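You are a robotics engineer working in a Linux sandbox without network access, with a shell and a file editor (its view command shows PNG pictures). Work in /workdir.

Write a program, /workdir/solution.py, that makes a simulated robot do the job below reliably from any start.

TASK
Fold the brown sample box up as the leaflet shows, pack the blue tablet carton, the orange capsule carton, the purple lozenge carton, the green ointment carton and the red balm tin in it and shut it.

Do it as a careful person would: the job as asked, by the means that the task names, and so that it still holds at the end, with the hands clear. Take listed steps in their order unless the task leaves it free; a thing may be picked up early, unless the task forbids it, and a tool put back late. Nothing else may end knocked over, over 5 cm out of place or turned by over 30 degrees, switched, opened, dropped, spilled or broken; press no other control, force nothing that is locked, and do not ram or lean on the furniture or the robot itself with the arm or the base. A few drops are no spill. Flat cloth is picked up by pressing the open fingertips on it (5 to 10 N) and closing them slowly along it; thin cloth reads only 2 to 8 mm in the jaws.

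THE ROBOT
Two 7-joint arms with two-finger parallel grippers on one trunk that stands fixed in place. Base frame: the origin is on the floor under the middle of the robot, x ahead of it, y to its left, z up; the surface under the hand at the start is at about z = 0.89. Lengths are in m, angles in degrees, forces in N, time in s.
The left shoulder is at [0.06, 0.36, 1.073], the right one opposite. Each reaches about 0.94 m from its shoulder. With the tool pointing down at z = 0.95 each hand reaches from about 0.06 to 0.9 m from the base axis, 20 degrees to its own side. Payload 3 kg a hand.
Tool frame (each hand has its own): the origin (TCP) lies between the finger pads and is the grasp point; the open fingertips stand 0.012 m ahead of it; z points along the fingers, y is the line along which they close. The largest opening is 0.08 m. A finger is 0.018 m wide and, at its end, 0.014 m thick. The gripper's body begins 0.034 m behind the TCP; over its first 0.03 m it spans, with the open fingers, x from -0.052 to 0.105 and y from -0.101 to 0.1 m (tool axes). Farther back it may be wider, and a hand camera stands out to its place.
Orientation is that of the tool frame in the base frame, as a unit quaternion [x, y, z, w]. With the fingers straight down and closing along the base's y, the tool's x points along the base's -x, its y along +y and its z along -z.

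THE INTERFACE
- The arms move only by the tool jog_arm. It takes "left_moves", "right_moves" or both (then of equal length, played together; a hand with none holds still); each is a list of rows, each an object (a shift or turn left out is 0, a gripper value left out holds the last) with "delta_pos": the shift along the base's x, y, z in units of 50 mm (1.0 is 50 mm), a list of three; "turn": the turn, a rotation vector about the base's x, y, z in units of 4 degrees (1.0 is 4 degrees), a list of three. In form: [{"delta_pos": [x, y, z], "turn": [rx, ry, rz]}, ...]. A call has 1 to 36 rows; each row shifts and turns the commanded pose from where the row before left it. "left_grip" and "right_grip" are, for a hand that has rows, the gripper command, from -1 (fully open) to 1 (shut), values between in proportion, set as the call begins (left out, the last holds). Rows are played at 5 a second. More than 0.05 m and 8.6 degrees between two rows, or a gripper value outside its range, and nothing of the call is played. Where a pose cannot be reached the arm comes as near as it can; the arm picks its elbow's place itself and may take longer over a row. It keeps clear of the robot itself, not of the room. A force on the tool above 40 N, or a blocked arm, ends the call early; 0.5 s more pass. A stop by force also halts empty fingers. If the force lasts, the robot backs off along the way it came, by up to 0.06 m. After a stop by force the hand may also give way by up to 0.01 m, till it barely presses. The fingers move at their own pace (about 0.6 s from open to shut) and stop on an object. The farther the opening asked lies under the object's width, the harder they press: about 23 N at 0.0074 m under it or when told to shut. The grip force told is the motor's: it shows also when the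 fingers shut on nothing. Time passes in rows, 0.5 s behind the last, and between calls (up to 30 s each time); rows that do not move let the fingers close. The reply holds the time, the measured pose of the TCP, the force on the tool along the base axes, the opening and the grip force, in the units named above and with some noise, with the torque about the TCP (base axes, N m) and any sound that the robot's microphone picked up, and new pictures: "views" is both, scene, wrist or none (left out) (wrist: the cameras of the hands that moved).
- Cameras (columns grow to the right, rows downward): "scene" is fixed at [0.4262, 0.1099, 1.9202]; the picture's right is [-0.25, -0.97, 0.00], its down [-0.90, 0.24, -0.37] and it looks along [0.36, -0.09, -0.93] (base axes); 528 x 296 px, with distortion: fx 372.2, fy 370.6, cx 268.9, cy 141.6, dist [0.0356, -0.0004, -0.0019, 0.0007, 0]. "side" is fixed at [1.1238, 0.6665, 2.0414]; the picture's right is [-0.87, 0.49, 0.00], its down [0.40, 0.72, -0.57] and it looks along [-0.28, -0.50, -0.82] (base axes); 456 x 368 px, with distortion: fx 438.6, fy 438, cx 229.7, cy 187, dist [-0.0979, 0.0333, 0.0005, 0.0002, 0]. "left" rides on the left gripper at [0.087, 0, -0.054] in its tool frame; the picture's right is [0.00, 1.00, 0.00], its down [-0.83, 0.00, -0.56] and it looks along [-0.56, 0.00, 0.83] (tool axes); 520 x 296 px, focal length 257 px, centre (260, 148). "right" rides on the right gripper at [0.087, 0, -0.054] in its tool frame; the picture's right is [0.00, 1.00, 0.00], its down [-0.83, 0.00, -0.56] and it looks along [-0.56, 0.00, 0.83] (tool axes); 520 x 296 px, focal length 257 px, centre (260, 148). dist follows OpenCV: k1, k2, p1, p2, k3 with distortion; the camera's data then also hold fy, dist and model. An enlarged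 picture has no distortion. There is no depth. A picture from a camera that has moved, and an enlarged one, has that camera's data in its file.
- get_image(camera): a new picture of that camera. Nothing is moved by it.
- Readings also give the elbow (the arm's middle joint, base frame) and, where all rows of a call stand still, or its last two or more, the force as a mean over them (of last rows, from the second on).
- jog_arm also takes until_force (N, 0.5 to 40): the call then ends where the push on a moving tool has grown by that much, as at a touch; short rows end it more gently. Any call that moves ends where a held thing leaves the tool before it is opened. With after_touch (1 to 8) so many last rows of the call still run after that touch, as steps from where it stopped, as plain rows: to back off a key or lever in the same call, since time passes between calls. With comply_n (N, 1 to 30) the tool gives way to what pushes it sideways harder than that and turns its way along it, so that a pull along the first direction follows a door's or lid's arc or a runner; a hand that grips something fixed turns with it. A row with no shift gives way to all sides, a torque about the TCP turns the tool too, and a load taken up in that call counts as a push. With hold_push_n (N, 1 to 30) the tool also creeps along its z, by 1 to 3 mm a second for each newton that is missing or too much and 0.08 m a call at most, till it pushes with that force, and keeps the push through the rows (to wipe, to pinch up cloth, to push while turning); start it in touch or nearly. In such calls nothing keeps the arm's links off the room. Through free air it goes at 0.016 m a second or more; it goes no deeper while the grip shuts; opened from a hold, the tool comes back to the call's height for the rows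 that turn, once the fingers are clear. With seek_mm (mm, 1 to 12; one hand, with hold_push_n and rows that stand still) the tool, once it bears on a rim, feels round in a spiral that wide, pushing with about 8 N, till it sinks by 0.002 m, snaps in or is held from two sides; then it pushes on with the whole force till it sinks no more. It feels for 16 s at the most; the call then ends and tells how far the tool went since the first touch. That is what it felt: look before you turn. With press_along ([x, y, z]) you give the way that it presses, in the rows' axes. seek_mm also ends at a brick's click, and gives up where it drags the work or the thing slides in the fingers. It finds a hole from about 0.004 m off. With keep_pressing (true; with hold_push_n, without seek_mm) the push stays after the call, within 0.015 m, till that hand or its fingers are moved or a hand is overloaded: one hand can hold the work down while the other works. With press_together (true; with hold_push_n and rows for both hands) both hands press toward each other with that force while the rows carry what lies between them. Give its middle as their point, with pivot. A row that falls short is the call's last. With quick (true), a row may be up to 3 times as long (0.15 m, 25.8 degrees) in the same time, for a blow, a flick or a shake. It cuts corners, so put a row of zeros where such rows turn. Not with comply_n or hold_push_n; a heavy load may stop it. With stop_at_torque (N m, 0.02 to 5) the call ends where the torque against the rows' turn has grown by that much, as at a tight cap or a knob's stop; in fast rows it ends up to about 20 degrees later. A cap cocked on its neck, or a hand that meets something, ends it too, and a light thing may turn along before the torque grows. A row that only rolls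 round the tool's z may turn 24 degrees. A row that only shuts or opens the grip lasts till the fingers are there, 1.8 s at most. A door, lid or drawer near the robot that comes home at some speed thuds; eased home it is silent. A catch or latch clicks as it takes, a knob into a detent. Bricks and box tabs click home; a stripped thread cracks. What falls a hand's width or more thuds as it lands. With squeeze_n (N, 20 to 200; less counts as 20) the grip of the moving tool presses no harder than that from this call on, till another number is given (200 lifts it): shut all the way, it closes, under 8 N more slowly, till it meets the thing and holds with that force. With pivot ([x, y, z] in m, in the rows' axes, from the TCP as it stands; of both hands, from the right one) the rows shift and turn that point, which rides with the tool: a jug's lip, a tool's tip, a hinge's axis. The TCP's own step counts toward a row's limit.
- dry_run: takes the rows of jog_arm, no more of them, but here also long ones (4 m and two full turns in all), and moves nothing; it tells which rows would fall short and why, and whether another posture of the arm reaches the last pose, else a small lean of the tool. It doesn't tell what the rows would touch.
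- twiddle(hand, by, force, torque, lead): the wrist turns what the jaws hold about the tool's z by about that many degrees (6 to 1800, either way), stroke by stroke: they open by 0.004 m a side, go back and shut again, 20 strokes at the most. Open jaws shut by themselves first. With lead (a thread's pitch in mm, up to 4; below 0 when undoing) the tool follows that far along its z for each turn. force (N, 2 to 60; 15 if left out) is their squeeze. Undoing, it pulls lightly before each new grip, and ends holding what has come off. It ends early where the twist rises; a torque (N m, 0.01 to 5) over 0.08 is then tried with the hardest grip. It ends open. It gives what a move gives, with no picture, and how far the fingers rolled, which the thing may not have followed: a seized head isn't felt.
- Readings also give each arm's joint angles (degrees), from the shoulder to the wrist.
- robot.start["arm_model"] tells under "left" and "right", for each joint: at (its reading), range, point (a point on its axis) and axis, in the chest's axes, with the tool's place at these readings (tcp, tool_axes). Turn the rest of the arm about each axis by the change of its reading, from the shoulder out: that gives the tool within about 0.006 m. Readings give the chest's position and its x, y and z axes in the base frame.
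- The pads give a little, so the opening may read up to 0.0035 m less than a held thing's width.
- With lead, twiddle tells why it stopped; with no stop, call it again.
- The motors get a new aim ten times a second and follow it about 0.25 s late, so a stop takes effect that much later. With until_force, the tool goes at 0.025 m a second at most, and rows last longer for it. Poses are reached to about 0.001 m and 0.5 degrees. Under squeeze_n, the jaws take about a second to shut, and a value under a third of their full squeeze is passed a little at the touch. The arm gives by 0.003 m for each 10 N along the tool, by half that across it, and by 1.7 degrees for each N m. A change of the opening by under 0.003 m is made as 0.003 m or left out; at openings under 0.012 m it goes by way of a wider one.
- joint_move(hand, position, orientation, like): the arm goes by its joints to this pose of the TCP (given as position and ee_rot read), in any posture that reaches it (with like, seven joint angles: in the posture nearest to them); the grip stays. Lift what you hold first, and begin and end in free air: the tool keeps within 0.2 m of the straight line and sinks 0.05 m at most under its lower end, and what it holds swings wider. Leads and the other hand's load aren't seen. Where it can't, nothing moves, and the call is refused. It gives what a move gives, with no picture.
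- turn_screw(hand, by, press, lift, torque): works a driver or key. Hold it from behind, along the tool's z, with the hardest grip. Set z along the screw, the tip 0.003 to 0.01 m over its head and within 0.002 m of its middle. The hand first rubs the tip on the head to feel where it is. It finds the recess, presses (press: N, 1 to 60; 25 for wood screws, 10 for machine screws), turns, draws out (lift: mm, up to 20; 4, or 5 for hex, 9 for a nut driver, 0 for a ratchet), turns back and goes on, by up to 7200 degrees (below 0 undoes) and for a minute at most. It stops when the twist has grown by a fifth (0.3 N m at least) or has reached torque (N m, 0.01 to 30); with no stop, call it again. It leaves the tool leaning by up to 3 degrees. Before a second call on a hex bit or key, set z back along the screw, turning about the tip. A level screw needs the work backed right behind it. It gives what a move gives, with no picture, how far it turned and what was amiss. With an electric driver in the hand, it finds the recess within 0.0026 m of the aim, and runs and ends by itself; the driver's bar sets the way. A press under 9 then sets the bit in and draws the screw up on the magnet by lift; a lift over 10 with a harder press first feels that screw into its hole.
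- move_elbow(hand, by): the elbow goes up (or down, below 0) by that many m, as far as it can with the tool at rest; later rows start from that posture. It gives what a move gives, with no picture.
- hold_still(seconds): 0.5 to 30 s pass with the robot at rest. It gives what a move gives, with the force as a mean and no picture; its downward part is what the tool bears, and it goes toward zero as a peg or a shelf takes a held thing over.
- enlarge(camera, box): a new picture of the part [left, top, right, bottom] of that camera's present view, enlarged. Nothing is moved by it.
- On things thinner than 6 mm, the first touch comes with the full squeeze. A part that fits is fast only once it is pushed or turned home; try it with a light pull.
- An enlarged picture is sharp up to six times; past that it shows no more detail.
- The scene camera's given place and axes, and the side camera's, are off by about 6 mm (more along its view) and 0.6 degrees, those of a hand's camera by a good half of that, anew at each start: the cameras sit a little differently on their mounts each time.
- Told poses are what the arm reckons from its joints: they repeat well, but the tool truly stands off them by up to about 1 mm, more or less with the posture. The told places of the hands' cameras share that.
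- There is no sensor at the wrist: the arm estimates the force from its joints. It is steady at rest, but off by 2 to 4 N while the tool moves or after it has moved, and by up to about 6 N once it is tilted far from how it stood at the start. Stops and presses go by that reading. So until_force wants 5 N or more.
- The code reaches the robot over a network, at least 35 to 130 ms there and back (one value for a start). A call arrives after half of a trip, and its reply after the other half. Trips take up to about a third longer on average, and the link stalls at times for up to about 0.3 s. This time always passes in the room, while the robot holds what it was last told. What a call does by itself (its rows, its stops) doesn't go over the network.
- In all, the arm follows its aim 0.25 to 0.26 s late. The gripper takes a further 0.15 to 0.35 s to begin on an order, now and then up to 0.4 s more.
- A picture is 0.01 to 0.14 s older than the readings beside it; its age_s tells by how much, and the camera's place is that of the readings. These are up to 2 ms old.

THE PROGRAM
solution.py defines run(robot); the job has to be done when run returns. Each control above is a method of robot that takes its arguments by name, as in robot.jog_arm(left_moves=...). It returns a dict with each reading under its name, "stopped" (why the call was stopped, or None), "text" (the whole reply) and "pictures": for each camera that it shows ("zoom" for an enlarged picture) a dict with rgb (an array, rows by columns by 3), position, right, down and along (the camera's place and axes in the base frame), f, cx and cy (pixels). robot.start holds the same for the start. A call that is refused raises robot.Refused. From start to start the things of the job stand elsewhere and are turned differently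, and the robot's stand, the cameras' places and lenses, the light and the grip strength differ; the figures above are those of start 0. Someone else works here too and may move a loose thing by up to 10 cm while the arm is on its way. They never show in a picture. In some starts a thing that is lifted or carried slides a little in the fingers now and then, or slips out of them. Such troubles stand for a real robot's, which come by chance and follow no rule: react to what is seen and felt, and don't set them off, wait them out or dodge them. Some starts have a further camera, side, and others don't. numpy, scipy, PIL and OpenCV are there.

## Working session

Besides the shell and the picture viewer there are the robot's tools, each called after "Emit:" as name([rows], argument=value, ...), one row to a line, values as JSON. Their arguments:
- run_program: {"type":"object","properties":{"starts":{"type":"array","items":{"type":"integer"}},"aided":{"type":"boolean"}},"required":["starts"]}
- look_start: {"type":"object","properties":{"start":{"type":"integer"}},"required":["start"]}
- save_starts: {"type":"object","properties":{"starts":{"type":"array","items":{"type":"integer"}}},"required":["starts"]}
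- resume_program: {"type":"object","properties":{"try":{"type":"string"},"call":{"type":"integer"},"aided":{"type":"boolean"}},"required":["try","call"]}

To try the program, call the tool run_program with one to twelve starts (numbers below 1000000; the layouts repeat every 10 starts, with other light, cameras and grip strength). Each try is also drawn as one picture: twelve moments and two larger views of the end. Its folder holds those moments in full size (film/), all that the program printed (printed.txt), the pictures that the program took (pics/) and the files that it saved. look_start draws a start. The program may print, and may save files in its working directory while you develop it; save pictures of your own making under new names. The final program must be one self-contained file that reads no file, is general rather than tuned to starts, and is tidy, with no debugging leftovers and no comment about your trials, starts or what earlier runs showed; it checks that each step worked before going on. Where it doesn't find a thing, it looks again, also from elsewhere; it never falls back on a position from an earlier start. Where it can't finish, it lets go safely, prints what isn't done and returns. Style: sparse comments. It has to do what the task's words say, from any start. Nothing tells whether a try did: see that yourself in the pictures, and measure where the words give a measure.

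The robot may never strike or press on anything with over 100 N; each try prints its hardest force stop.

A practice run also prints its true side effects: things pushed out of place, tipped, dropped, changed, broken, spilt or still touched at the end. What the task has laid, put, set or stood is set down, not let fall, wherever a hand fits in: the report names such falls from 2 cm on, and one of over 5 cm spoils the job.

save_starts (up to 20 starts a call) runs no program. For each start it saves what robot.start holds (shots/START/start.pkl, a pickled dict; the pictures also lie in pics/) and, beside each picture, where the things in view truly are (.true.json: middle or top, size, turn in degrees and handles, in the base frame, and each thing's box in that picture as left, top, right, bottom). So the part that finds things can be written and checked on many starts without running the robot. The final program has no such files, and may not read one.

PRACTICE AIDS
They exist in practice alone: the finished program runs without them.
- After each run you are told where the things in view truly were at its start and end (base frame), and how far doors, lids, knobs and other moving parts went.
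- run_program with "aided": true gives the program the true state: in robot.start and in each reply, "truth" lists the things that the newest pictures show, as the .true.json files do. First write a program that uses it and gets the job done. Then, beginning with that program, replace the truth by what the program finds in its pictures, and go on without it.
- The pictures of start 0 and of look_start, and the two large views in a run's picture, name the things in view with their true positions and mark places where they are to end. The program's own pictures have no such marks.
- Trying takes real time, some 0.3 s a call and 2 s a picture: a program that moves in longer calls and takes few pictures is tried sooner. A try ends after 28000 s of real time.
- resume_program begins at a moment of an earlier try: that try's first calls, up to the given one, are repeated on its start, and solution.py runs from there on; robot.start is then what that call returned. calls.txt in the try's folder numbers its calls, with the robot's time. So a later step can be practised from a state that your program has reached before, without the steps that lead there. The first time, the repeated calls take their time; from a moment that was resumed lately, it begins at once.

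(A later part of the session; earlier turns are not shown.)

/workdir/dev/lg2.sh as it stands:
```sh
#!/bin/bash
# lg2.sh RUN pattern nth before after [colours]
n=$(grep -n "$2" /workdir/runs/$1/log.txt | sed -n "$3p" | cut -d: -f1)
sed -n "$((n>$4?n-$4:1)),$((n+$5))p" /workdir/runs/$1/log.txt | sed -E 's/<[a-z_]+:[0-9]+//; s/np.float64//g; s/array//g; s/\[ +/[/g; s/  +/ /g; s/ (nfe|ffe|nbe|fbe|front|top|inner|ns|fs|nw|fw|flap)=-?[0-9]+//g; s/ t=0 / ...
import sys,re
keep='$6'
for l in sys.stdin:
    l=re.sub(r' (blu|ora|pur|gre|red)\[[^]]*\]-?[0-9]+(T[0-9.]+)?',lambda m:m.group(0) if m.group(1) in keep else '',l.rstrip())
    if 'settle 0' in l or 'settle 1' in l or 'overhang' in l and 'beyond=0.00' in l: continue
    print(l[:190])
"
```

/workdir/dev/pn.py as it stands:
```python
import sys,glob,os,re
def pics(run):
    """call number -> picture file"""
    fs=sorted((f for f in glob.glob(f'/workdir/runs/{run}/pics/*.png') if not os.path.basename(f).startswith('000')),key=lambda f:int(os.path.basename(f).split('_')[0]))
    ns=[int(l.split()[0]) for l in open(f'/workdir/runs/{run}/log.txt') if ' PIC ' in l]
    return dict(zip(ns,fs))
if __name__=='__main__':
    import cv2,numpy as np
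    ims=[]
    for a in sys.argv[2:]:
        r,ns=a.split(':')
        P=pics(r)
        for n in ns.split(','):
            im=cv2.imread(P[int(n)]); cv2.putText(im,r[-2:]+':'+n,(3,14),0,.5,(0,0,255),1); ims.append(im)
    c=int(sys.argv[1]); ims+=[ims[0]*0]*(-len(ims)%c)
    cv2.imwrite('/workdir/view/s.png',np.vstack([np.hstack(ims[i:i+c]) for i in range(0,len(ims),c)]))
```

```bash
cd /workdir && for s in 60 63 65 66 68 69; do dev/lg2.sh 053_start$s "passed its limit" 1 6 0 | grep -v "PIC\|overhang"; done; dev/lg2.sh 053_start63 "passed its limit" 3 6 0;  python3 dev/pn.py 2 053_start61:674,664 053_start67:747,748
```

```text
55 t=100 press:869 | L [24.3 107.9 6.3] F[-4 2 28] o70.2 g0
56 t=101 hold:882 | R [-108.1 12.4 32. ] F[1 1 -1] o80.0 g0
57 t=102 press:865 | R [-108.2 12.6 7.5] F[0 0 1] o80.0 g0
58 t=103 press:867 | R [-108.2 12.1 2.1] F[-2 2 15] o79.3 g0
59 t=104 press:869 | R [-108.2 12.1 2. ] F[-5 1 24] o79.3 g0
60 t=105 fold_panel:951 | R [-106.6 12. 2.5] F[-3 0 5] o62.3 g0
 ! stopped in row 1 (right hand): the force on the tool passed its limit at 40 N
83 t=168 press:869 | L [25.2 107.9 7. ] F[-2 -2 24] o69.8 g0
84 t=169 hold:882 | R [-107.4 12.1 32.2] F[0 1 2] o80.0 g0
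85 t=170 press:865 | R [-107.6 12.1 7.6] F[-1 1 0] o80.0 g0
86 t=172 press:867 | R [-108.1 11.7 1.7] F[-3 -2 16] o79.7 g0
87 t=172 press:869 | R [-108.2 11.7 1.7] F[-3 -2 21] o79.7 g0
88 t=174 fold_panel:951 | R [-105.3 12.4 2. ] F[-1 1 3] o72.8 g0
 ! stopped in row 1 (right hand): the force on the tool passed its limit at 40 N
255 t=559 press:869 | R [-60.8 195.7 8.4] F[0 0 23] o69.6 g0
256 t=560 hold:882 | L [44.6 262.9 32.3] F[1 -1 -2] o80.0 g0
257 t=561 press:865 | L [44.8 263.5 7.4] F[1 0 0] o80.0 g0
258 t=562 press:867 | L [44.2 263.1 1.6] F[-3 1 14] o80.0 g0
259 t=563 press:869 | L [44.2 263.1 1.5] F[-6 2 22] o80.0 g0
260 t=564 fold_panel:951 | L [45.5 261.2 1.5] F[1 2 2] o62.3 g1
 ! stopped in row 1 (right hand): the force on the tool passed its limit at 40 N
281 t=628 press:869 | R [24.8 140.5 6.7] F[-1 2 23] o69.6 g0
282 t=629 hold:882 | L [-96.9 222.9 30.6] F[1 -1 2] o80.0 g0
283 t=630 press:865 | L [-96.7 222.8 7.4] F[2 0 3] o80.0 g0
284 t=631 press:867 | L [-96.2 222.5 0.7] F[-2 2 20] o79.4 g0
285 t=632 press:869 | L [-96.1 222.4 0.4] F[-4 3 23] o79.3 g0
286 t=633 fold_panel:951 | L [-93.2 222. 1. ] F[0 -1 5] o69.2 g0
 ! stopped in row 1 (left hand): the force on the tool passed its limit at 40 N
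279 t=616 press:869 | R [25. 139.9 6.2] F[0 0 22] o69.6 g0
280 t=617 hold:882 | L [-96.9 222.8 32.1] F[-1 2 1] o79.9 g0
281 t=618 press:865 | L [-97.2 222.9 8.7] F[-1 1 2] o79.9 g0
282 t=619 press:867 | L [-96.5 222.8 1.1] F[-4 4 16] o79.5 g0
283 t=620 press:869 | L [-96.5 222.9 0.6] F[-5 3 22] o79.5 g0
284 t=621 fold_panel:951 | L [-92.8 222.8 0.8] F[-2 1 2] o71.9 g0
 ! stopped in row 1 (left hand): the force on the tool passed its limit at 40 N
283 t=626 press:869 | L [-96.3 222.9 -0.5] F[-8 5 22] o79.4 g0
284 t=627 fold_panel:951 | L [-93.3 223. 0.4] F[-7 4 25] o72.6 g17
285 t=628 fold_panel:952 | L [-93.3 223. 0.4] F[-7 4 25] o72.6 g17
286 t=630 fold_panel:959 | L [-92. 222.8 8.1] F[-9 4 23] o70.7 g16
287 t=631 fold_panel:960 | L [-93.5 222.8 13.8] F[-5 0 -3] o66.2 g3
288 t=632 fold_panel:961 | L [-93.2 222.7 13.3] F[-1 0 -1] o80.0 g0
 ! stopped in row 2 (right hand): the force on the tool passed its limit at 40 N
341 t=729 press:869 | L [-96.3 223.3 0.9] F[-4 1 22] o79.7 g0
342 t=730 fold_panel:951 | L [-93.3 223.3 0.9] F[-7 4 23] o72.8 g18
343 t=731 fold_panel:952 | L [-93.2 223.2 0.9] F[-8 4 23] o72.8 g18
344 t=733 fold_panel:959 | L [-92.3 223.4 9.1] F[-6 3 19] o71.0 g15
345 t=734 fold_panel:960 | L [-94.2 222.8 13.7] F[-5 0 -2] o66.0 g2
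346 t=735 fold_panel:961 | L [-94. 222.8 13.7] F[0 -1 0] o80.0 g0
 ! stopped in row 2 (right hand): the force on the tool passed its limit at 40 N
```

View /workdir/view/s.png

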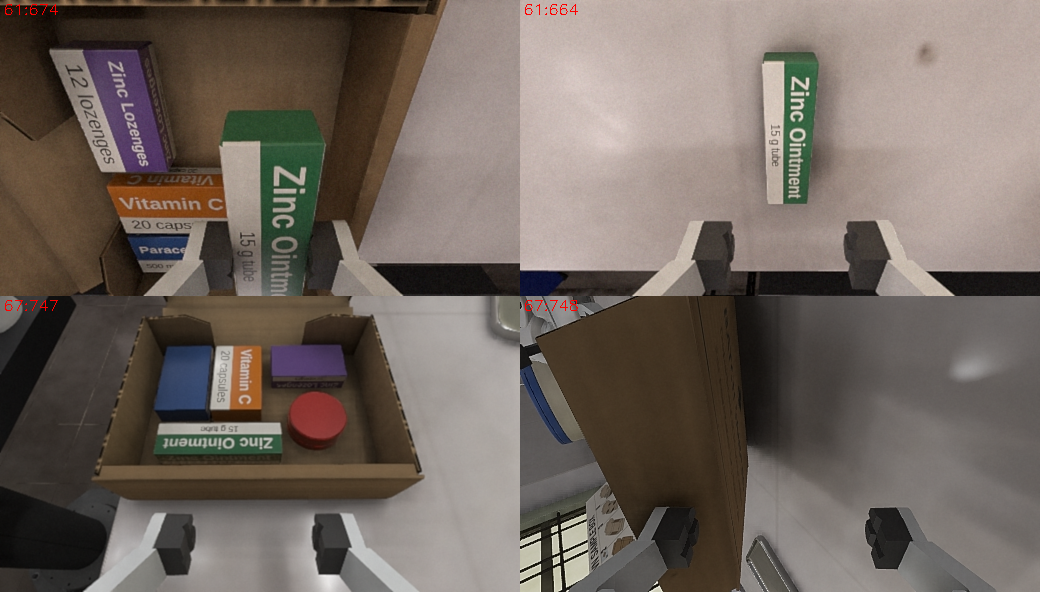

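```bash
cd /workdir && wc -l src/*.py && cat src/10_rig.py
```

```text
  197 src/10_rig.py
  273 src/20_sight.py
  212 src/30_samples.py
  157 src/40_look.py
  403 src/50_fold.py
  206 src/60_pack.py
   15 src/70_run.py
   83 src/aid.py
 1546 total
"""Fold the sample box, pack the five samples and shut it.

Box frame (mm): origin on the table under the middle of the base, v toward the
lid, u along the lid's hinge (away from the robot), w up.
"""
import itertools
import re

import cv2
import numpy as np
from scipy import ndimage, optimize
from scipy.spatial.transform import Rotation

TABLE = 0.89
HANDS = ('left', 'right')
SIDE = {'left': 1, 'right': -1}
U, V, W = np.eye(3)


class Trouble(Exception):
    pass


class Slipped(Trouble):
    pass


def sin(a):
    return np.sin(np.radians(a))


def cos(a):
    return np.cos(np.radians(a))


def unit(v):
    v = np.asarray(v, float)
    return v / np.linalg.norm(v)


def turn(axis, angle):
    return Rotation.from_rotvec(unit(axis) * np.radians(angle)).as_matrix()


def aim(z, x):
    """Tool axes with the fingers along z and the camera toward x."""
    z = unit(z)
    x = unit(x - z * (z @ x))
    return np.column_stack([x, np.cross(z, x), z])


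def other(hand):
    return 'left' if hand == 'right' else 'right'


class Place:
    """A frame that lies on the table."""

    def __init__(self, x, y, yaw):
        self.origin = np.array([x, y, TABLE])
        self.yaw = yaw
        self.axes = turn(W, yaw)

    def point(self, p):
        return self.origin + np.asarray(p, float) @ self.axes.T / 1000

    def local(self, p):
        return (np.asarray(p) - self.origin) @ self.axes * 1000

    def near(self, place, distance, angle):
        return np.linalg.norm(place.origin - self.origin) * 1000 < distance and abs(place.yaw - self.yaw) < angle

    def tip(self, p, R):
        """The tool pose that puts the middle of the fingertips at p."""
        return self.point(p - 12 * R[:, 2]), self.axes @ R


class Rig:
    """The two arms, moved along lists of poses."""

    def __init__(self, robot):
        self.robot = robot
        self.state = robot.start
        self.clicks = 0
        self.goal = {h: self.pose(h) for h in HANDS}

    def pose(self, hand):
        return (np.array(self.state[hand + '_position']),
                Rotation.from_quat(self.state[hand + '_ee_rot']).as_matrix())

    def force(self, hand):
        return np.array(self.state[hand + '_contact_force'])

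    def opening(self, hand):
        return self.state[hand + '_opening'] * 1000

    def stretch(self, hand, pose):
        """How far the wrist is from the shoulder at that pose; 0.719 is the most."""
        p, R = pose
        start = self.robot.start
        arm = (p - 0.207 * R[:, 2] - start['chest position'] - start['arm_model'][hand]['point'][0]) @ R
        return np.hypot(np.hypot(*arm[:2]) - 0.088, arm[2])

    def steps(self, hand, path, step, swing):
        p, R = self.goal[hand]
        poses = []
        for q, Q in path:
            spin = Rotation.from_matrix(Q @ R.T).as_rotvec()
            n = int(np.ceil(max(np.linalg.norm(q - p) * 1000 / step, np.degrees(np.linalg.norm(spin)) / swing, 1e-6)))
            poses += [(p + (q - p) * f, Rotation.from_rotvec(spin * f).as_matrix() @ R)
                      for f in np.arange(1, n + 1) / n]
            p, R = q, Q
        return poses

    def rows(self, hand, poses):
        return [{'delta_pos': ((q - p) / 0.05).tolist(),
                 'turn': (Rotation.from_matrix(Q @ R.T).as_rotvec(degrees=True) / 4).tolist()}
                for (p, R), (q, Q) in zip([self.goal[hand]] + poses, poses)]

    def go(self, paths, grips=None, step=40, swing=8, holding=False, **options):
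        """Play the paths together. Openings and steps are in mm. Tells whether a touch ended it."""
        for h, gap in (grips or {}).items():
            options[h + '_grip'] = float(np.clip(1 - gap / 40, -1, 1))
        todo = {h: self.steps(h, path, step, swing) for h, path in paths.items()}
        while any(todo.values()):
            count = min(36, max(map(len, todo.values())))
            part = {h: (poses + paths[h][-1:] * count)[:count] for h, poses in todo.items()}
            self.state = self.robot.jog_arm(**{h + '_moves': self.rows(h, p) for h, p in part.items()}, **options)
            self.clicks += ' '.join(re.findall(r'heard:.*', self.state['text'])).count('click')
            stopped = self.state['stopped']
            if not stopped:
                self.goal.update({h: p[-1] for h, p in part.items()})
                todo = {h: poses[count:] for h, poses in todo.items()}
                continue
            self.sync(*HANDS)
            if 'as was asked' in stopped:
                return True
            if 'left the tool' not in stopped:
                raise Trouble(stopped)
            if holding:
                raise Slipped(stopped)
            row = re.search(r'row (\d+)', stopped)
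            done = int(row.group(1)) - 1 if row else count - 1
            todo = {h: self.steps(h, poses[done:] or paths[h][-1:], step, swing) for h, poses in todo.items()}
        return False

    def move(self, hand, path, gap=None, **options):
        return self.go({hand: path}, None if gap is None else {hand: gap}, **options)

    def grip(self, hand, gap, force=200):
        self.move(hand, [self.goal[hand]], gap, squeeze_n=force)
        return self.opening(hand)

    def wait(self, seconds):
        self.state = self.robot.hold_still(seconds=seconds)

    def straighten(self, hand):
        """The elbow drifts as the wrist turns; bring it back without changing the tool's pose."""
        if abs(self.state[hand + '_joint angles'][0]) > 20:
            self.state = self.robot.joint_move(hand=hand, position=self.state[hand + '_position'],
                                               orientation=self.state[hand + '_ee_rot'], like=[0, 5, -5, 114, 59, 80, 61])
            self.sync(hand)

    def sync(self, *hands):
        self.goal.update({h: self.pose(h) for h in hands})

    def shifted(self, hand, by):
        p, R = self.goal[hand]
        return p + np.asarray(by) / 1000, R

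    def route(self, hand, pose, clear):
        """Up to the height `clear`, across, and down; the wrist turns the way that its joint allows."""
        def split(R):
            axis = np.cross(-W, R[:, 2])
            lean = axis / max(np.linalg.norm(axis), 1e-9) * np.arccos(np.clip(-R[2, 2], -1, 1))
            x = Rotation.from_rotvec(-lean).apply(R[:, 0])
            return lean, (np.degrees(np.arctan2(-SIDE[hand] * x[1], x[0])) - 65) % 360 + 65

        (p, R), (q, Q) = self.goal[hand], pose
        (lean0, twist0), (lean1, twist1) = split(R), split(Q)
        a = np.array([*p[:2], max(p[2], TABLE + clear / 1000)])
        b = np.array([*q[:2], max(q[2], TABLE + clear / 1000)])
        n = int(max(np.linalg.norm(b - a) / 0.038,
                    (abs(twist1 - twist0) + np.degrees(np.linalg.norm(lean1 - lean0))) / 7.8)) + 1
        path = [(a, R)]
        for f in np.linspace(0, 1, n + 1)[1:]:
            twist = twist0 + (twist1 - twist0) * f
            upright = aim(-W, np.array([cos(twist), -SIDE[hand] * sin(twist), 0]))
            path.append((a + (b - a) * f, Rotation.from_rotvec(lean0 + (lean1 - lean0) * f).as_matrix() @ upright))
        return path + [pose]

    def travel(self, poses, grips=None, clear=100):
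        """Through free air, at one height or at one for each hand. Tells whether they got there."""
        self.go({h: self.route(h, pose, clear[h] if isinstance(clear, dict) else clear) for h, pose in poses.items()}, grips)
        self.sync(*poses)
        return all(np.linalg.norm(self.goal[h][0] - p) < 0.006 for h, (p, _) in poses.items())
```

```bash
cd /workdir && cat src/50_fold.py
```

```text
# ------------------------------------------------------------------ folding

WORK = Place(0.62, 0.04, 0)
LID_WORK = Place(0.625, -0.08, 0)


def lid_axes(angle):
    """The lid's hinge, its direction and its outward normal when it has been pushed up by that angle."""
    back = min(angle * 0.92, 90)
    hinge = HALF_V * V + 1.5 * W + WALL * (cos(back) * V + sin(back) * W)
    return hinge, cos(angle) * V + sin(angle) * W, sin(angle) * V - cos(angle) * W


class Folding(Looking):
    def pressing(self, hand, pose, depth):
        """The pose pushed into the table; the arm gives outward under load, which is offset here."""
        p, R = pose
        outward = unit([p[0] - 0.06, p[1] - 0.36 * SIDE[hand], 0])
        return p - (W * depth + outward * 0.15 * max(depth, 0)) / 1000, R

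    def press(self, hand, pose_at, force):
        """Press with about that force. Gives the depth that it took."""
        rig = self.rig
        rig.move(hand, [pose_at(-6)], step=20)
        free = rig.force(hand)[2]
        rig.move(hand, [pose_at(9)], step=5)
        depth = np.clip(9 * force / max(rig.force(hand)[2] - free, 1), 9, 16)
        rig.move(hand, [pose_at(depth)], step=5)
        return depth

    def hold(self, spot, hand, pose, gap):
        """Bring the hand to its pose and pin the card down with the other one's fingertips."""
        helper, (u, v, R) = other(hand), spot

        def pinning(depth):
            return self.pressing(helper, self.box.tip(np.array([u, v, 2 + 9 * abs(R[2, 0])]), R), depth)

        waiting = np.maximum(pose[0], [-1, -1, TABLE + 0.1]), pose[1]
        self.approach({hand: waiting, helper: pinning(-40)}, {hand: gap, helper: 70})
        self.press(helper, pinning, 25)
        self.rig.move(hand, [pose])

    def let_go(self, hand):
        self.rig.move(hand, [self.rig.shifted(hand, 12 * W)], step=8)
        self.rig.move(hand, [self.rig.shifted(hand, 25 * W - 60 * self.rig.goal[hand][1][:, 2])])

    def pinch(self, hand, thickness):
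        if abs(self.rig.grip(hand, 0) - thickness) > 0.4 * thickness + 0.6:
            raise Trouble('the wall is not between the fingers')

    def release(self, hand):
        self.rig.grip(hand, 30)
        self.rig.move(hand, [self.rig.shifted(hand, 60 * W)], step=20)

    def slide(self, place):
        """Slide the box there by a wall that stands."""
        if self.box.angles['front'] > 70:
            held, thickness = (np.array([0, -70.5, 25]), aim(-W, -U)), 9.3
        else:
            held, thickness = (np.array([-HALF_U, -10, 25]), aim(-W, -V)), 2.7
        self.approach({'right': self.box.tip(held[0] + 45 * W, held[1])}, {'right': 38}, self.clearance())
        self.rig.move('right', [self.box.tip(*held)], step=20)
        self.pinch('right', thickness)
        self.rig.move('right', [place.tip(*held)], step=11, swing=2)
        self.box = self.box.at(place)
        self.release('right')

    def bring(self, place):
        self.repeat(lambda: self.slide(place), lambda: self.box.near(place, 25, 8))

    def fold_panel(self, name, hand, at, camera, over, spot):
        """Lift a flat panel by its edge, fold it over to the angle `over` and let the crease set."""
        rig, box = self.rig, self.box
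        _, out, distance, _ = box.PANELS[name]
        length = WALL if 'side' in name else 40
        hinge = out * distance + at * abs(np.cross(out, W))
        heel_at = length + 4 - 80

        def rolled(roll):
            return aim(sin(roll) * out - cos(roll) * W, camera)

        def across(roll):
            return cos(roll) * out + sin(roll) * W

        def heel(roll, gap, depth):
            mid = hinge + out * heel_at + W * (3 + max(0, 12 * sin(roll))) + across(roll) * gap / 2
            return self.pressing(hand, box.tip(mid, rolled(roll + 0.5 * (depth > 5))), depth)

        def toe(s, w, roll=-3):
            return box.tip(hinge + out * s + W * w - across(roll) * 40, rolled(roll))

        def face(angle, r):
            return np.array([r * cos(angle) + 1.5 * sin(angle), 1.5 + r * sin(angle) - 1.5 * cos(angle)])

        def span(angle):
            roll = 0
            for _ in range(12):
                d = face(angle, length) - [heel_at, 3 + max(0, 12 * sin(roll))]
                roll = np.degrees(np.arctan2(d[1], d[0])) - 0.25
            return roll, np.linalg.norm(d)

        passes = (7, 4.2, 37), (15, 10, 82)
        if box.angles[name] > 18:
            self.hold(spot, hand, toe(length + 7, length + 12), 80)
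            passes = passes[1:]
        else:
            # One finger presses inside the crease, the other grips the cut edge, and the hand rolls.
            self.hold(spot, hand, heel(-1.8, 80, -30), 80)
            press = self.press(hand, lambda depth: heel(-1.8, 80, depth), 21)
            rig.move(hand, [heel(-1.8, 74, press)], 62, squeeze_n=20)
            gap = rig.grip(hand, 62, 20) + 1
            error = (box.local(rig.pose(hand)[0]) - hinge) @ out + gap / 2 - length
            if gap < 64.5 or abs(error) > 6:
                raise Trouble(f'the edge of the {name} is not where it was seen')
            felt = hinge + out * error
            hinge, heel_at = hinge + out * (heel_at + 37 + gap / 2 - length), length - gap
            roll, gap = span(25)
            rig.move(hand, [heel(*span(a), press) for a in range(5, 26, 5)], gap - 7)
            rig.move(hand, [heel(roll, gap, 4), heel(roll, gap, -4)], step=6)
            rig.move(hand, [heel(roll, 76, -4)] * 2, 80)
            hinge = felt
            rig.sync(hand)
        # The edge now stands clear of the table, and the pad carries it on round.
        for start, below, stop in passes:
            rig.move(hand, [toe(length + 7, 14), toe(length + 6, face(start, length)[1] - below)], step=12)
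            rig.move(hand, [toe(*face(a, length) - [3, below]) for a in np.arange(start, stop + 1, 5)], step=5)
        rig.move(hand, [toe(*face(a, length - 12)) for a in np.linspace(90, over, 10)], step=5)
        rig.wait(10)
        rig.move(hand, [toe(*face(a, length - 12)) for a in np.linspace(over, 80, 6)]
                 + [toe(length / 2, length - 10), toe(length / 2, length + 25)], step=15)
        box.angles[name] = 0.61 * over - 6
        self.let_go(other(hand))

    def crease(self, name, least, *how):
        self.repeat(lambda: self.fold_panel(name, *how), lambda: self.box.angles[name] > least, name)

    def fold_sides(self):
        self.crease('near side', 70, 'right', 12, -V, 148, (25, 108, leaning('left', 25, -1)))
        self.bring(WORK)
        self.crease('far side', 70, 'left', -12, V, 148, (-25, -108, leaning('right', 25, -1)))

    def turn_ears(self, hand, ears):
        rig, box, end = self.rig, self.box, SIDE[hand]

        def swung(ear, angle, w=22):
            side = -1 if 'near' in ear else 1
            along = cos(angle) * end * V - sin(angle) * side * U
            return box.tip(np.array([side * HALF_U, end * 70.5, w]) + 41 * along, aim(-W, along))

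        ears = [ear for ear in ears if box.angles[ear] < 75]
        self.hold((0, -end * 163 + 11, leaning(other(hand), 45)), hand, swung(ears[0], 0, 80), 44)
        for ear in ears:
            start = np.clip(box.angles[ear], 0, 50)
            rig.travel({hand: swung(ear, start)}, {hand: 44 if start < 5 else 60}, clear=80)
            self.pinch(hand, 2.7)
            box.angles[ear] = max(start, 25)
            rig.move(hand, [swung(ear, a) for a in np.linspace(start, 144, 20)[1:]])
            rig.wait(10)
            if rig.opening(hand) < 1.2:
                raise Trouble(f'the {ear} slipped out')
            rig.move(hand, [swung(ear, a) for a in np.linspace(144, 85, 9)[1:]])
            rig.grip(hand, 20)
            box.angles[ear] = 85
            rig.move(hand, [rig.shifted(hand, 55 * W)], step=20)
        self.let_go(other(hand))

    def fold_ears(self):
        for hand, end in (('left', 'back'), ('right', 'front')):
            ears = f'near {end} ear', f'far {end} ear'
            self.bring(WORK)
            self.repeat(lambda: self.turn_ears(hand, ears), lambda: min(self.box.angles[ear] for ear in ears) > 75, *ears)

    def roll_front_wall(self):
        """Tip the box to get a finger under the front wall, roll that over the ears and pinch it home."""
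        rig, box = self.rig, self.box
        held = aim(-sin(20) * V - cos(20) * W, V)

        def holding(pitch, depth=0):
            R = turn(U, -pitch)
            p = R @ np.array([-HALF_U, 20 - HALF_V, 27]) + HALF_V * V
            return self.pressing('left', box.tip(p, R @ held), depth)

        def low(v):
            return box.tip(np.array([-77, v, 9]), leaning('right', 50))

        def outside(u, wall, top, inner, r):
            p, angle = np.array([u, -HALF_V, 1.5]), 0
            for bend, length in ((wall, WALL), (top, 7), (inner, r)):
                angle += bend
                p = p + length * (sin(angle) * W - cos(angle) * V)
            return p, -sin(angle) * V - cos(angle) * W

        def pushing(angle, off=0):
            past = max(angle - 90, 0)
            p, back = outside(-77, angle - past, 0.75 * past, 0.25 * past, 33)
            R = leaning('right', 50)
            return box.tip(p + back * (1.5 + off + 9 * abs(back @ R[:, 0])), R)

        def astride(inner_pad):
            return box.tip(np.asarray(inner_pad) - 23 * V, aim(-W, -U))

        def nudging(wall, top, inner, off=0):
            p, back = outside(48, wall, top, inner, 38)
            return astride(p + back * (1.5 + off) - 14 * V)

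        def propping(wall, tilt, gap, off=0):
            """The outer fingertip behind the wall, the inner one raised over its rolled edge."""
            p, back = outside(48, wall, 0, 0, -16)
            R = aim(sin(tilt) * V - cos(tilt) * W, -U)
            return box.tip(p + 3 * back - off * V + gap / 2 * (cos(tilt) * V + sin(tilt) * W), R)

        self.approach({'left': holding(0, -42), 'right': low(-200)}, {'left': 36, 'right': 0}, clear=80)
        rig.move('left', [holding(0)], step=20)
        self.pinch('left', 2.7)
        if box.angles['front'] < 25:
            rig.move('left', [holding(a) for a in (3, 6, 9)])
            rig.move('right', [low(-164)], step=10)
            rig.go({'left': [holding(a) for a in (6, 3, 0)], 'right': [pushing(a) for a in (13, 17, 22)]})
        rig.move('left', [holding(0, 8)], step=4)
        if box.angles['inner'] < 25:
            rig.move('right', [pushing(a) for a in range(25, 201, 5)])
            box.angles.update(front=50, top=54, inner=5)
            rig.wait(6)
            rig.move('right', [pushing(a) for a in np.linspace(200, 80, 9)[1:]] + [pushing(80, 35)])
            rig.travel({'right': nudging(45, 45, 8, 12)}, {'right': 46}, clear=120)
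            rig.move('right', [nudging(a, 50, 8) for a in range(45, 91, 5)], step=6)
            rig.move('right', [nudging(90, 65, 10), astride([48, -41, 52])], step=4)
        else:
            rig.travel({'right': propping(45, 35, 64, 16)}, {'right': 64}, clear=120)
            rig.move('right', [propping(a, 35, 64) for a in range(45, 91, 5)], step=6)
            rig.move('right', [propping(90, 35, 41)] * 2 + [propping(90, a, 41) for a in range(30, -1, -5)], 41)
        box.angles.update(front=51, top=56, inner=52)
        self.lock_tabs()
        box.angles.update(front=90, top=90, inner=90)
        rig.move('left', [holding(0)], step=4)
        rig.go({h: [rig.goal[h]] for h in HANDS}, dict.fromkeys(HANDS, 30), squeeze_n=200)
        rig.go({h: [rig.shifted(h, 70 * W)] for h in HANDS}, step=20)

    def lock_tabs(self):
        """Swing the inner wall down between the fingers, then push it into the slots with a light grip."""
        rig = self.rig

        def astride(gap, w):
            return self.box.tip(np.array([48, gap / 2 - 77 + 1.5 * (gap < 12), w]), aim(-W, -U))

        rig.move('right', [astride(41, 32)], 41, step=4, squeeze_n=200)
        rig.clicks = 0
        for gap, w in ((40, 24), (36, 16), (33, 10.5), (29, 7), (23, 7)):
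            rig.move('right', [astride(gap, w)] * 2, gap)
        for push in (14, 16, 18):
            rig.move('right', [astride(16, 7)] * 2, 16, squeeze_n=200)
            rig.move('right', [astride(10, 7)] * 2, 0)
            rig.grip('right', 0, 20)
            rig.move('right', [astride(10, 7 - push)] * 2, step=2)
            rig.move('right', [astride(10, 6)], step=5)
            if rig.clicks >= 2:
                return
        raise Trouble('the tabs did not click into their slots')

    def seat_front_wall(self):
        def above(depth):
            return self.pressing('right', self.box.tip(np.array([0, -64, 50]), aim(-W, -V)), depth)

        self.approach({'right': above(-20)}, {'right': 70}, clear=80)
        self.rig.move('right', [above(-4), above(15)], step=4)
        self.rig.wait(1)
        self.rig.move('right', [above(-5), above(-40)], step=10)
        self.slide(LID_WORK)

    def fold_front_wall(self):
        self.bring(WORK)
        self.repeat(self.roll_front_wall, lambda: self.box.angles['front'] > 70, 'front')
        self.repeat(self.seat_front_wall, lambda: self.box.near(LID_WORK, 25, 8))

    def wall_grip(self, pitch=0, depth=0):
        """The right hand astride the front wall, with the box tipped toward it."""
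        R = turn(U, pitch)
        return self.pressing('right', self.box.tip(R @ np.array([-45, 5, 25]) - 75.5 * V, R @ aim(-W, -U)), depth)

    def hold_wall(self, pose, gap):
        """Bring the left hand to its pose and take the front wall with the right one."""
        self.approach({'right': self.wall_grip(0, -45), 'left': pose}, {'right': 36, 'left': gap}, self.clearance())
        self.rig.move('right', [self.wall_grip()], step=20)
        self.pinch('right', 9.3)

    def push_lid_up(self, seconds, place):
        """Tip the box to get a finger under the lid, and push the back wall up against the sides."""
        rig, box, R = self.rig, self.box, leaning('left', 50)
        length = 138 if box.angles['flap'] > 25 else 177

        def low(out):
            return box.tip(np.array([-45, 121 + length + out, 10]), R)

        def behind(angle):
            hinge, along, out = lid_axes(angle)
            inset = np.interp(angle, (13, 45), (6, 23))
            if angle < 40:
                return box.tip(hinge - 45 * U + length * along + 1.5 * out - 9 * R[:, 0] + inset * R[:, 2], R)
            return box.tip(hinge - 45 * U + (length - inset) * along + out * (1.5 + 9 * abs(out @ R[:, 0])), R)

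        self.hold_wall(low(46), 0)
        rig.move('right', [self.wall_grip(a) for a in (2, 4, 6)])
        rig.move('left', [low(-5)], step=10)
        rig.go({'right': [self.wall_grip(a) for a in (4, 2, 0)], 'left': [behind(a) for a in (9, 11, 13)]})
        rig.move('right', [self.wall_grip(0, 6)], step=3)
        rig.move('left', [behind(a) for a in range(16, 101, 3)])
        rig.wait(seconds)
        rig.move('left', [behind(a) for a in range(96, 39, -4)])
        box.angles.update(back=40, lid=9)
        rig.move('left', [rig.shifted('left', 70 * V)])
        rig.travel({'left': (np.array([0.55, 0.4, 1.12]), leaning('left', 30))}, clear=130)
        rig.move('right', [self.wall_grip()], step=3)
        self.box = box.at(place)
        rig.move('right', [self.wall_grip()], step=10, swing=2)
        self.release('right')

    def press_lid_back(self):
        rig, box = self.rig, self.box

        def against(angle, off=0):
            hinge, along, out = lid_axes(angle)
            return box.tip(hinge + (45 + angle) * along - (1.5 + off + 9 * sin(angle)) * out, leaning('left', 0))

        self.hold_wall(against(box.lid(), 25), 70)
        rig.move('right', [self.wall_grip(0, 6)], step=3)
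        rig.move('left', [against(a) for a in np.linspace(box.lid(), 0, 12)] + [against(0, -4)], step=10)
        rig.wait(12)
        box.angles.update(back=3, lid=1)
        rig.move('left', [against(0, 70)], step=10)
        rig.move('right', [self.wall_grip()], step=3)
        self.release('right')

    def fold_back_wall(self):
        self.repeat(lambda: self.push_lid_up(1, LID_WORK), lambda: self.box.lid() > 20, 'back', 'lid')

    def fold_lid(self):
        """The flap and the wings need the table behind them, so the lid is laid back for them."""
        self.repeat(self.press_lid_back, lambda: self.box.lid() < 14, 'back', 'lid')
        self.bring(LID_WORK)
        self.crease('flap', 40, 'left', 45, U, 100, (-60, 195, aim(U - W, U)))
        for name, u in (('near wing', 25), ('far wing', -25)):
            self.bring(LID_WORK)
            self.crease(name, 84, 'left', 223, V, 157, (u, 140, leaning('right', 25, -1)))
        self.bring(LID_WORK)
        self.repeat(lambda: self.push_lid_up(7, WORK), lambda: self.box.lid() > 42, 'back', 'lid')

    def tuck_lid_in(self):
        """The left hand cups the lid and backs the box while the right one tucks the flap in."""
        rig, box, R = self.rig, self.box, leaning('right', 62)

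        def ahead(v, w):
            """The right fingertips in front of the box, with their upper edge at v, w."""
            return box.tip(np.array([0, v, w]) - 9 * R[:, 0], R)

        def pinning(depth):
            return self.pressing('right', ahead(-70.5 + 18 * cos(62), 50 + 18 * sin(62)), depth)

        def cupping(angle, back=0):
            tilt = np.interp(angle, (60, 155, 165, 180), (52, 27, 27, 17))
            forward = sin(tilt) * W - cos(tilt) * V
            hinge, along, out = lid_axes(angle)
            p = hinge + np.interp(angle, (70, 145), (115, 70)) * along
            p = p + out * (1.5 + 7 * abs(out @ forward)) - 43 * forward
            heel = (p - 36 * forward) @ V - HALF_V - 1.5
            p = p - along * np.interp(angle, (145, 155), (0, heel)) / min(along @ V, -0.5)
            return box.tip(p + back * V, aim(-sin(tilt) * V - cos(tilt) * W, -U))

        def tucking(lid, flap, give):
            hinge, along, _ = lid_axes(lid)
            _, down, out = lid_axes(lid + flap)
            p = hinge + (138 - give) * along + 1.5 * out
            p = p + 40 * down + 11 * R[:, 0] if lid + flap < 242 else p + 29 * down
            return ahead(*p[1:])

        self.approach({'right': ahead(-110, 90), 'left': cupping(52, back=45)}, {'right': 50, 'left': 72}, clear=130)
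        rig.move('right', [pinning(-20)], step=20)
        self.press('right', pinning, 15)
        rig.move('left', [cupping(a) for a in range(51, 151, 3)], step=12)
        box.angles.update(back=60, lid=35)
        rig.wait(5)
        rig.move('right', [pinning(-6)], step=4)
        rig.move('right', [ahead(-110, 78), tucking(156, 53, -20)], step=12)
        rig.move('left', [cupping(a) for a in range(152, 159, 2)])
        for flap, give in ((53, 0), (55, 4), (65, 5), (75, 5), (85, 5), (95, 5), (105, 5), (110, 5)):
            rig.move('right', [tucking(156.5, flap, give)], step=3)
        rig.go({'left': [cupping(a) for a in (160, 162, 164)],
                'right': [tucking(157.5, 110, 5), tucking(158.5, 109, 5), tucking(159.5, 108, 5)]})
        for a in (167, 170, 173):
            rig.move('left', [cupping(a)], step=2)
        for _ in range(3):
            rig.move('right', [rig.shifted('right', -5 * V)], step=2)
        rig.move('right', [ahead(-130, 80)], step=8)
        rig.move('left', [cupping(a) for a in (177, 180)], step=3)
        rig.wait(10)
        box.angles.update(back=88, lid=92, flap=88)
        rig.grip('left', 80)
        self.let_go('left')

    def shut_lid(self):
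        self.bring(WORK)
        self.repeat(self.tuck_lid_in, lambda: self.box.lid() > 174, 'back', 'lid', 'flap')
```

```bash
cd /workdir && cat src/60_pack.py src/70_run.py
```

```text
# ------------------------------------------------------------------ packing

STAGES = {'purple': (0.8, 0.54), 'green': (0.69, 0.44)}
STAGE = 0.78, -0.115
LEANS = 0, 15, -15, 20, -20, 25, 30, 35, 40, 45, 50, 55
CARRY = 59


class Packing(Folding):
    def __init__(self, robot):
        super().__init__(robot)
        self.samples = samples()

    def grip_for(self, item, short=0):
        """The plainest grip that the arm reaches and the hand has room for."""
        ways = [(0, 0), (90, 0), (45, 0), (135, 0)] if item.round else [(0, 0), (0, 0.33), (0, -0.33), (90, 0)]
        grips = [Grip(item, lean, turned, part, play) for lean in LEANS for turned, part in ways for play in (16, 9)
                 if not (turned and (item.pitch or item.lying[0] > 74))]
        grips = [grip for grip in grips if self.rig.stretch(item.hand, grip.short(0)) < 0.712]
        if not grips:
            raise Trouble(f'the {item.name} is out of reach')
        things = np.vstack([self.box.edges()] + [each.points() for each in self.samples if each.place and each is not item])
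        return min(grips, key=lambda grip: grip.hits(things, short) + (abs(grip.lean) - abs(grips[0].lean)) / 10)

    def hover(self, item):
        """Bring the open hand over the sample, following it until it is seen right below."""
        there = False
        for _ in range(5):
            grip, before = self.grip_for(item, 70), item.place
            self.rig.travel({item.hand: grip.short(70)}, {item.hand: grip.gap}, self.clearance(110))
            if not self.sight(item, [self.view(item.hand)], lambda place: place.near(before, 130, 360)):
                if there:
                    return
                self.find(item)
                there = item.place.near(before, 15, 10)
            elif item.place.near(before, 15, 10):
                return
        raise Trouble(f'the {item.name} is not where it seems to be')

    def locate(self, item):
        if item.upset:
            self.inspect(item)
        if not item.upset:
            item.upset = True
            self.hover(item)

    def step_over(self, hand, pose, gap):
        """Straight there if the wrist has little to turn, else by way of a safe height."""
        little = np.trace(pose[1].T @ self.rig.goal[hand][1]) > 1 + 2 * cos(25)
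        self.rig.travel({hand: pose}, {hand: gap}, 0 if little else self.clearance(110))

    def take(self, item, grip):
        rig, hand = self.rig, item.hand
        item.seen, item.upset = False, True
        self.step_over(hand, grip.short(70), grip.gap)
        rig.move(hand, [grip.short(25)], step=20)
        rig.move(hand, [grip.short(0)], step=5, until_force=8)
        if rig.pose(hand)[0][2] > grip.short(5)[0][2] or not -4 < rig.grip(hand, 0, 25) - grip.width < 2.5:
            raise Trouble(f'the {item.name} is not between the fingers')
        rig.move(hand, [rig.shifted(hand, 25 * W - 15 * sin(grip.lean) * grip.place.axes[:, 0])], step=10, holding=True)

    def way(self, item, start, end):
        """The places to pass: square over a wall, and for the left hand round the far side of the lid."""
        def rank(place):
            return -999 if self.box.holds(place) else SIDE[item.hand] * self.box.local(place.origin)[1]

        u, v, _ = item.spots[0]
        stops = [(175, 300), (175, 70), (148, v)] if item.hand == 'left' else [(u, -125)]
        stops = [Place(*self.box.point([*stop, 0])[:2], self.box.yaw + item.heading) for stop in stops]
        low, high = sorted((rank(start), rank(end)))
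        return sorted((stop for stop in stops if low < rank(stop) < high and self.box.walled()),
                      key=rank, reverse=bool(rank(start) > rank(end))) + [end]

    def carry(self, item, grip, start, end, lean=0):
        rig, level = self.rig, CARRY if self.box.walled() else 25
        for place in self.way(item, start, end):
            try:
                rig.move(item.hand, rig.route(item.hand, grip.pose(place, level, lean), level + grip.bite + 12), step=25, holding=True)
            finally:
                p, R = rig.pose(item.hand)
                item.place = Place(*(p + grip.offset * R[:, 0] / 1000)[:2], place.yaw)
            if rig.opening(item.hand) < grip.width - 6:
                raise Slipped(f'the {item.name} slipped out')

    def set_down(self, item, grip, place, level, lean=0):
        rig, hand = self.rig, item.hand
        rig.move(hand, [grip.pose(place, level + 12, lean)], step=10, holding=True)
        rig.move(hand, [grip.pose(place, level - 2 + min(4 - grip.bite, -4), lean)], step=2, until_force=5, holding=True)
        rig.grip(hand, grip.width + 5)
        item.place, item.level = place, level
        rig.move(hand, [rig.shifted(hand, 45 * W)], step=10)

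    def stage(self, item):
        return Place(*STAGES.get(item.colour, STAGE), item.heading)

    def bring_near(self, item, grip):
        """What lies tilted, hemmed in or far away is first laid where an upright hand can take it."""
        upset, stage = item.upset, self.stage(item)
        lean = np.clip(grip.lean - (item.pitch + 110) % 180 + 110, -20, max(grip.lean, 40))
        if grip.lean < 0:
            stage = Place(*stage.origin[:2], grip.place.yaw)
        self.take(item, grip)
        self.carry(item, grip, grip.place, stage, lean)
        self.set_down(item, grip, stage, 0, lean)
        item.upset = upset

    def fetch(self, item):
        self.locate(item)
        if not self.staged(item):
            self.bring_near(item, self.grip_for(item))

    def staged(self, item):
        return item.seen and item.place.near(self.stage(item), 30, 360)

    def lay_out(self):
        """Find the samples, and fetch those that the raised lid would put out of reach."""
        self.calibrate()
        views = []
        for item in sorted(self.samples, key=lambda item: item.hand, reverse=True):
            if not self.sight(item, views, lambda place: place.origin[1] * SIDE[item.hand] > 0):
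                views = self.find(item)
        for item in self.samples:
            if item.hand == 'left':
                self.repeat(lambda: self.fetch(item), lambda: self.staged(item), look=False, tries=7)
        self.look()

    def put_in(self, item, grip):
        rig, hand, box = self.rig, item.hand, self.box
        upset, stage = item.upset, self.stage(item)
        lowered, laid = (Place(*box.point(spot)[:2], box.yaw + item.heading) for spot in item.spots[:2])
        self.take(item, grip)
        self.carry(item, grip, grip.place, lowered)
        try:
            self.confirm(hand)
            touched = rig.move(hand, [grip.pose(place, 8) for place in (lowered, laid)], step=5, until_force=7, holding=True)
            if touched and rig.pose(hand)[0][2] > grip.pose(laid, 14)[0][2]:
                raise Trouble(f'something is in the way of the {item.name}')
        except Slipped:
            raise
        except Trouble:
            self.carry(item, grip, lowered, stage)
            self.set_down(item, grip, stage, 0)
            raise
        self.set_down(item, grip, laid, 3)
        item.upset = upset

    def push(self, item, start, end):
        rig, hand, box = self.rig, item.hand, self.box
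        way, R = unit(end - start), aim(-W, turn(W, item.heading) @ U)
        reach = (item.lying[0] / 2 + 9) * abs(way @ R[:, 0]) + (item.lying[1] / 2 + 12) * abs(way @ R[:, 1])
        behind = start - (reach + 6) * way
        item.place, item.seen = Place(*box.point(end)[:2], item.place.yaw), False
        self.step_over(hand, box.tip(behind + 50 * W, R), 0)
        rig.move(hand, [box.tip(behind + 22 * W, R)], step=10)
        rig.move(hand, [box.tip(behind + 6 * W, R), box.tip(end - reach * way + 6 * W, R),
                        box.tip(end - (reach + 5) * way + 6 * W, R)], step=4, until_force=7)
        rig.move(hand, [rig.shifted(hand, 45 * W)], step=15)

    def lies(self, item, low, high):
        """Whether it lies flat and square in the box with its middle between those spots."""
        p = self.box.local(item.place.origin)[:2]
        square = item.round or abs((item.place.yaw - self.box.yaw - item.heading + 90) % 180 - 90) < 12
        return (square and not item.pitch and item.level < 9
                and all(p > np.minimum(low, high)[:2] - item.slack) and all(p < np.maximum(low, high)[:2] + item.slack))

    def in_place(self, item):
        return self.lies(item, item.spots[2], item.spots[2])

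    def clear_of_lid(self, item):
        u, v, w = self.box.local(item.points()).T
        return max(abs(u)) < 89 and -61 < min(v) and max(v) < 73 and max(w) < 47

    def stow(self, item, good):
        _, laid, end = item.spots
        self.locate(item)
        if good(item):
            return
        if not self.lies(item, laid, end):
            if not self.grip_for(item).plain:
                self.bring_near(item, self.grip_for(item))
                self.locate(item)
            if not self.grip_for(item).plain:
                return
            self.put_in(item, self.grip_for(item))
            self.locate(item)
        for axis in (V, U):
            start = self.box.local(item.place.origin) + 3 * W
            if self.lies(item, laid, end) and (end - start) @ axis * np.sign((end - laid) @ axis) > 2.5:
                self.push(item, start, start + axis * (end - start))
        self.rig.move(item.hand, [self.rig.shifted(item.hand, 50 * W)], step=20)

    def stowed(self, item, good):
        return (item.seen or not item.upset and self.sight(item, self.views[1:], self.box.holds)) and good(item)

    def pack(self):
        """Each in turn, and then all once more to see that the lid will clear them."""
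        for good, item in itertools.product((self.in_place, self.clear_of_lid), self.samples):
            self.bring(WORK)
            item.seen = False
            try:
                self.repeat(lambda: self.stow(item, good), lambda: self.stowed(item, good), tries=7)
            except Trouble:
                if not (item.seen and self.box.holds(item.place)):
                    raise Trouble(f'the {item.name} is not in the box')


def run(robot):
    job = Packing(robot)
    steps = [('finding the things', job.lay_out), ('the side walls', job.fold_sides), ('the ears', job.fold_ears),
             ('the front wall', job.fold_front_wall), ('the back wall', job.fold_back_wall),
             ("the lid's flap and wings", job.fold_lid), ('packing', job.pack), ('shutting the lid', job.shut_lid)]
    for i, (_, step) in enumerate(steps):
        try:
            step()
        except (Trouble, robot.Refused) as trouble:
            job.back_off()
            print(f'Stopped: {trouble}. Not done: ' + ', '.join(name for name, _ in steps[i:]) + '.')
            return
    print('The box is folded, packed and shut.')
```

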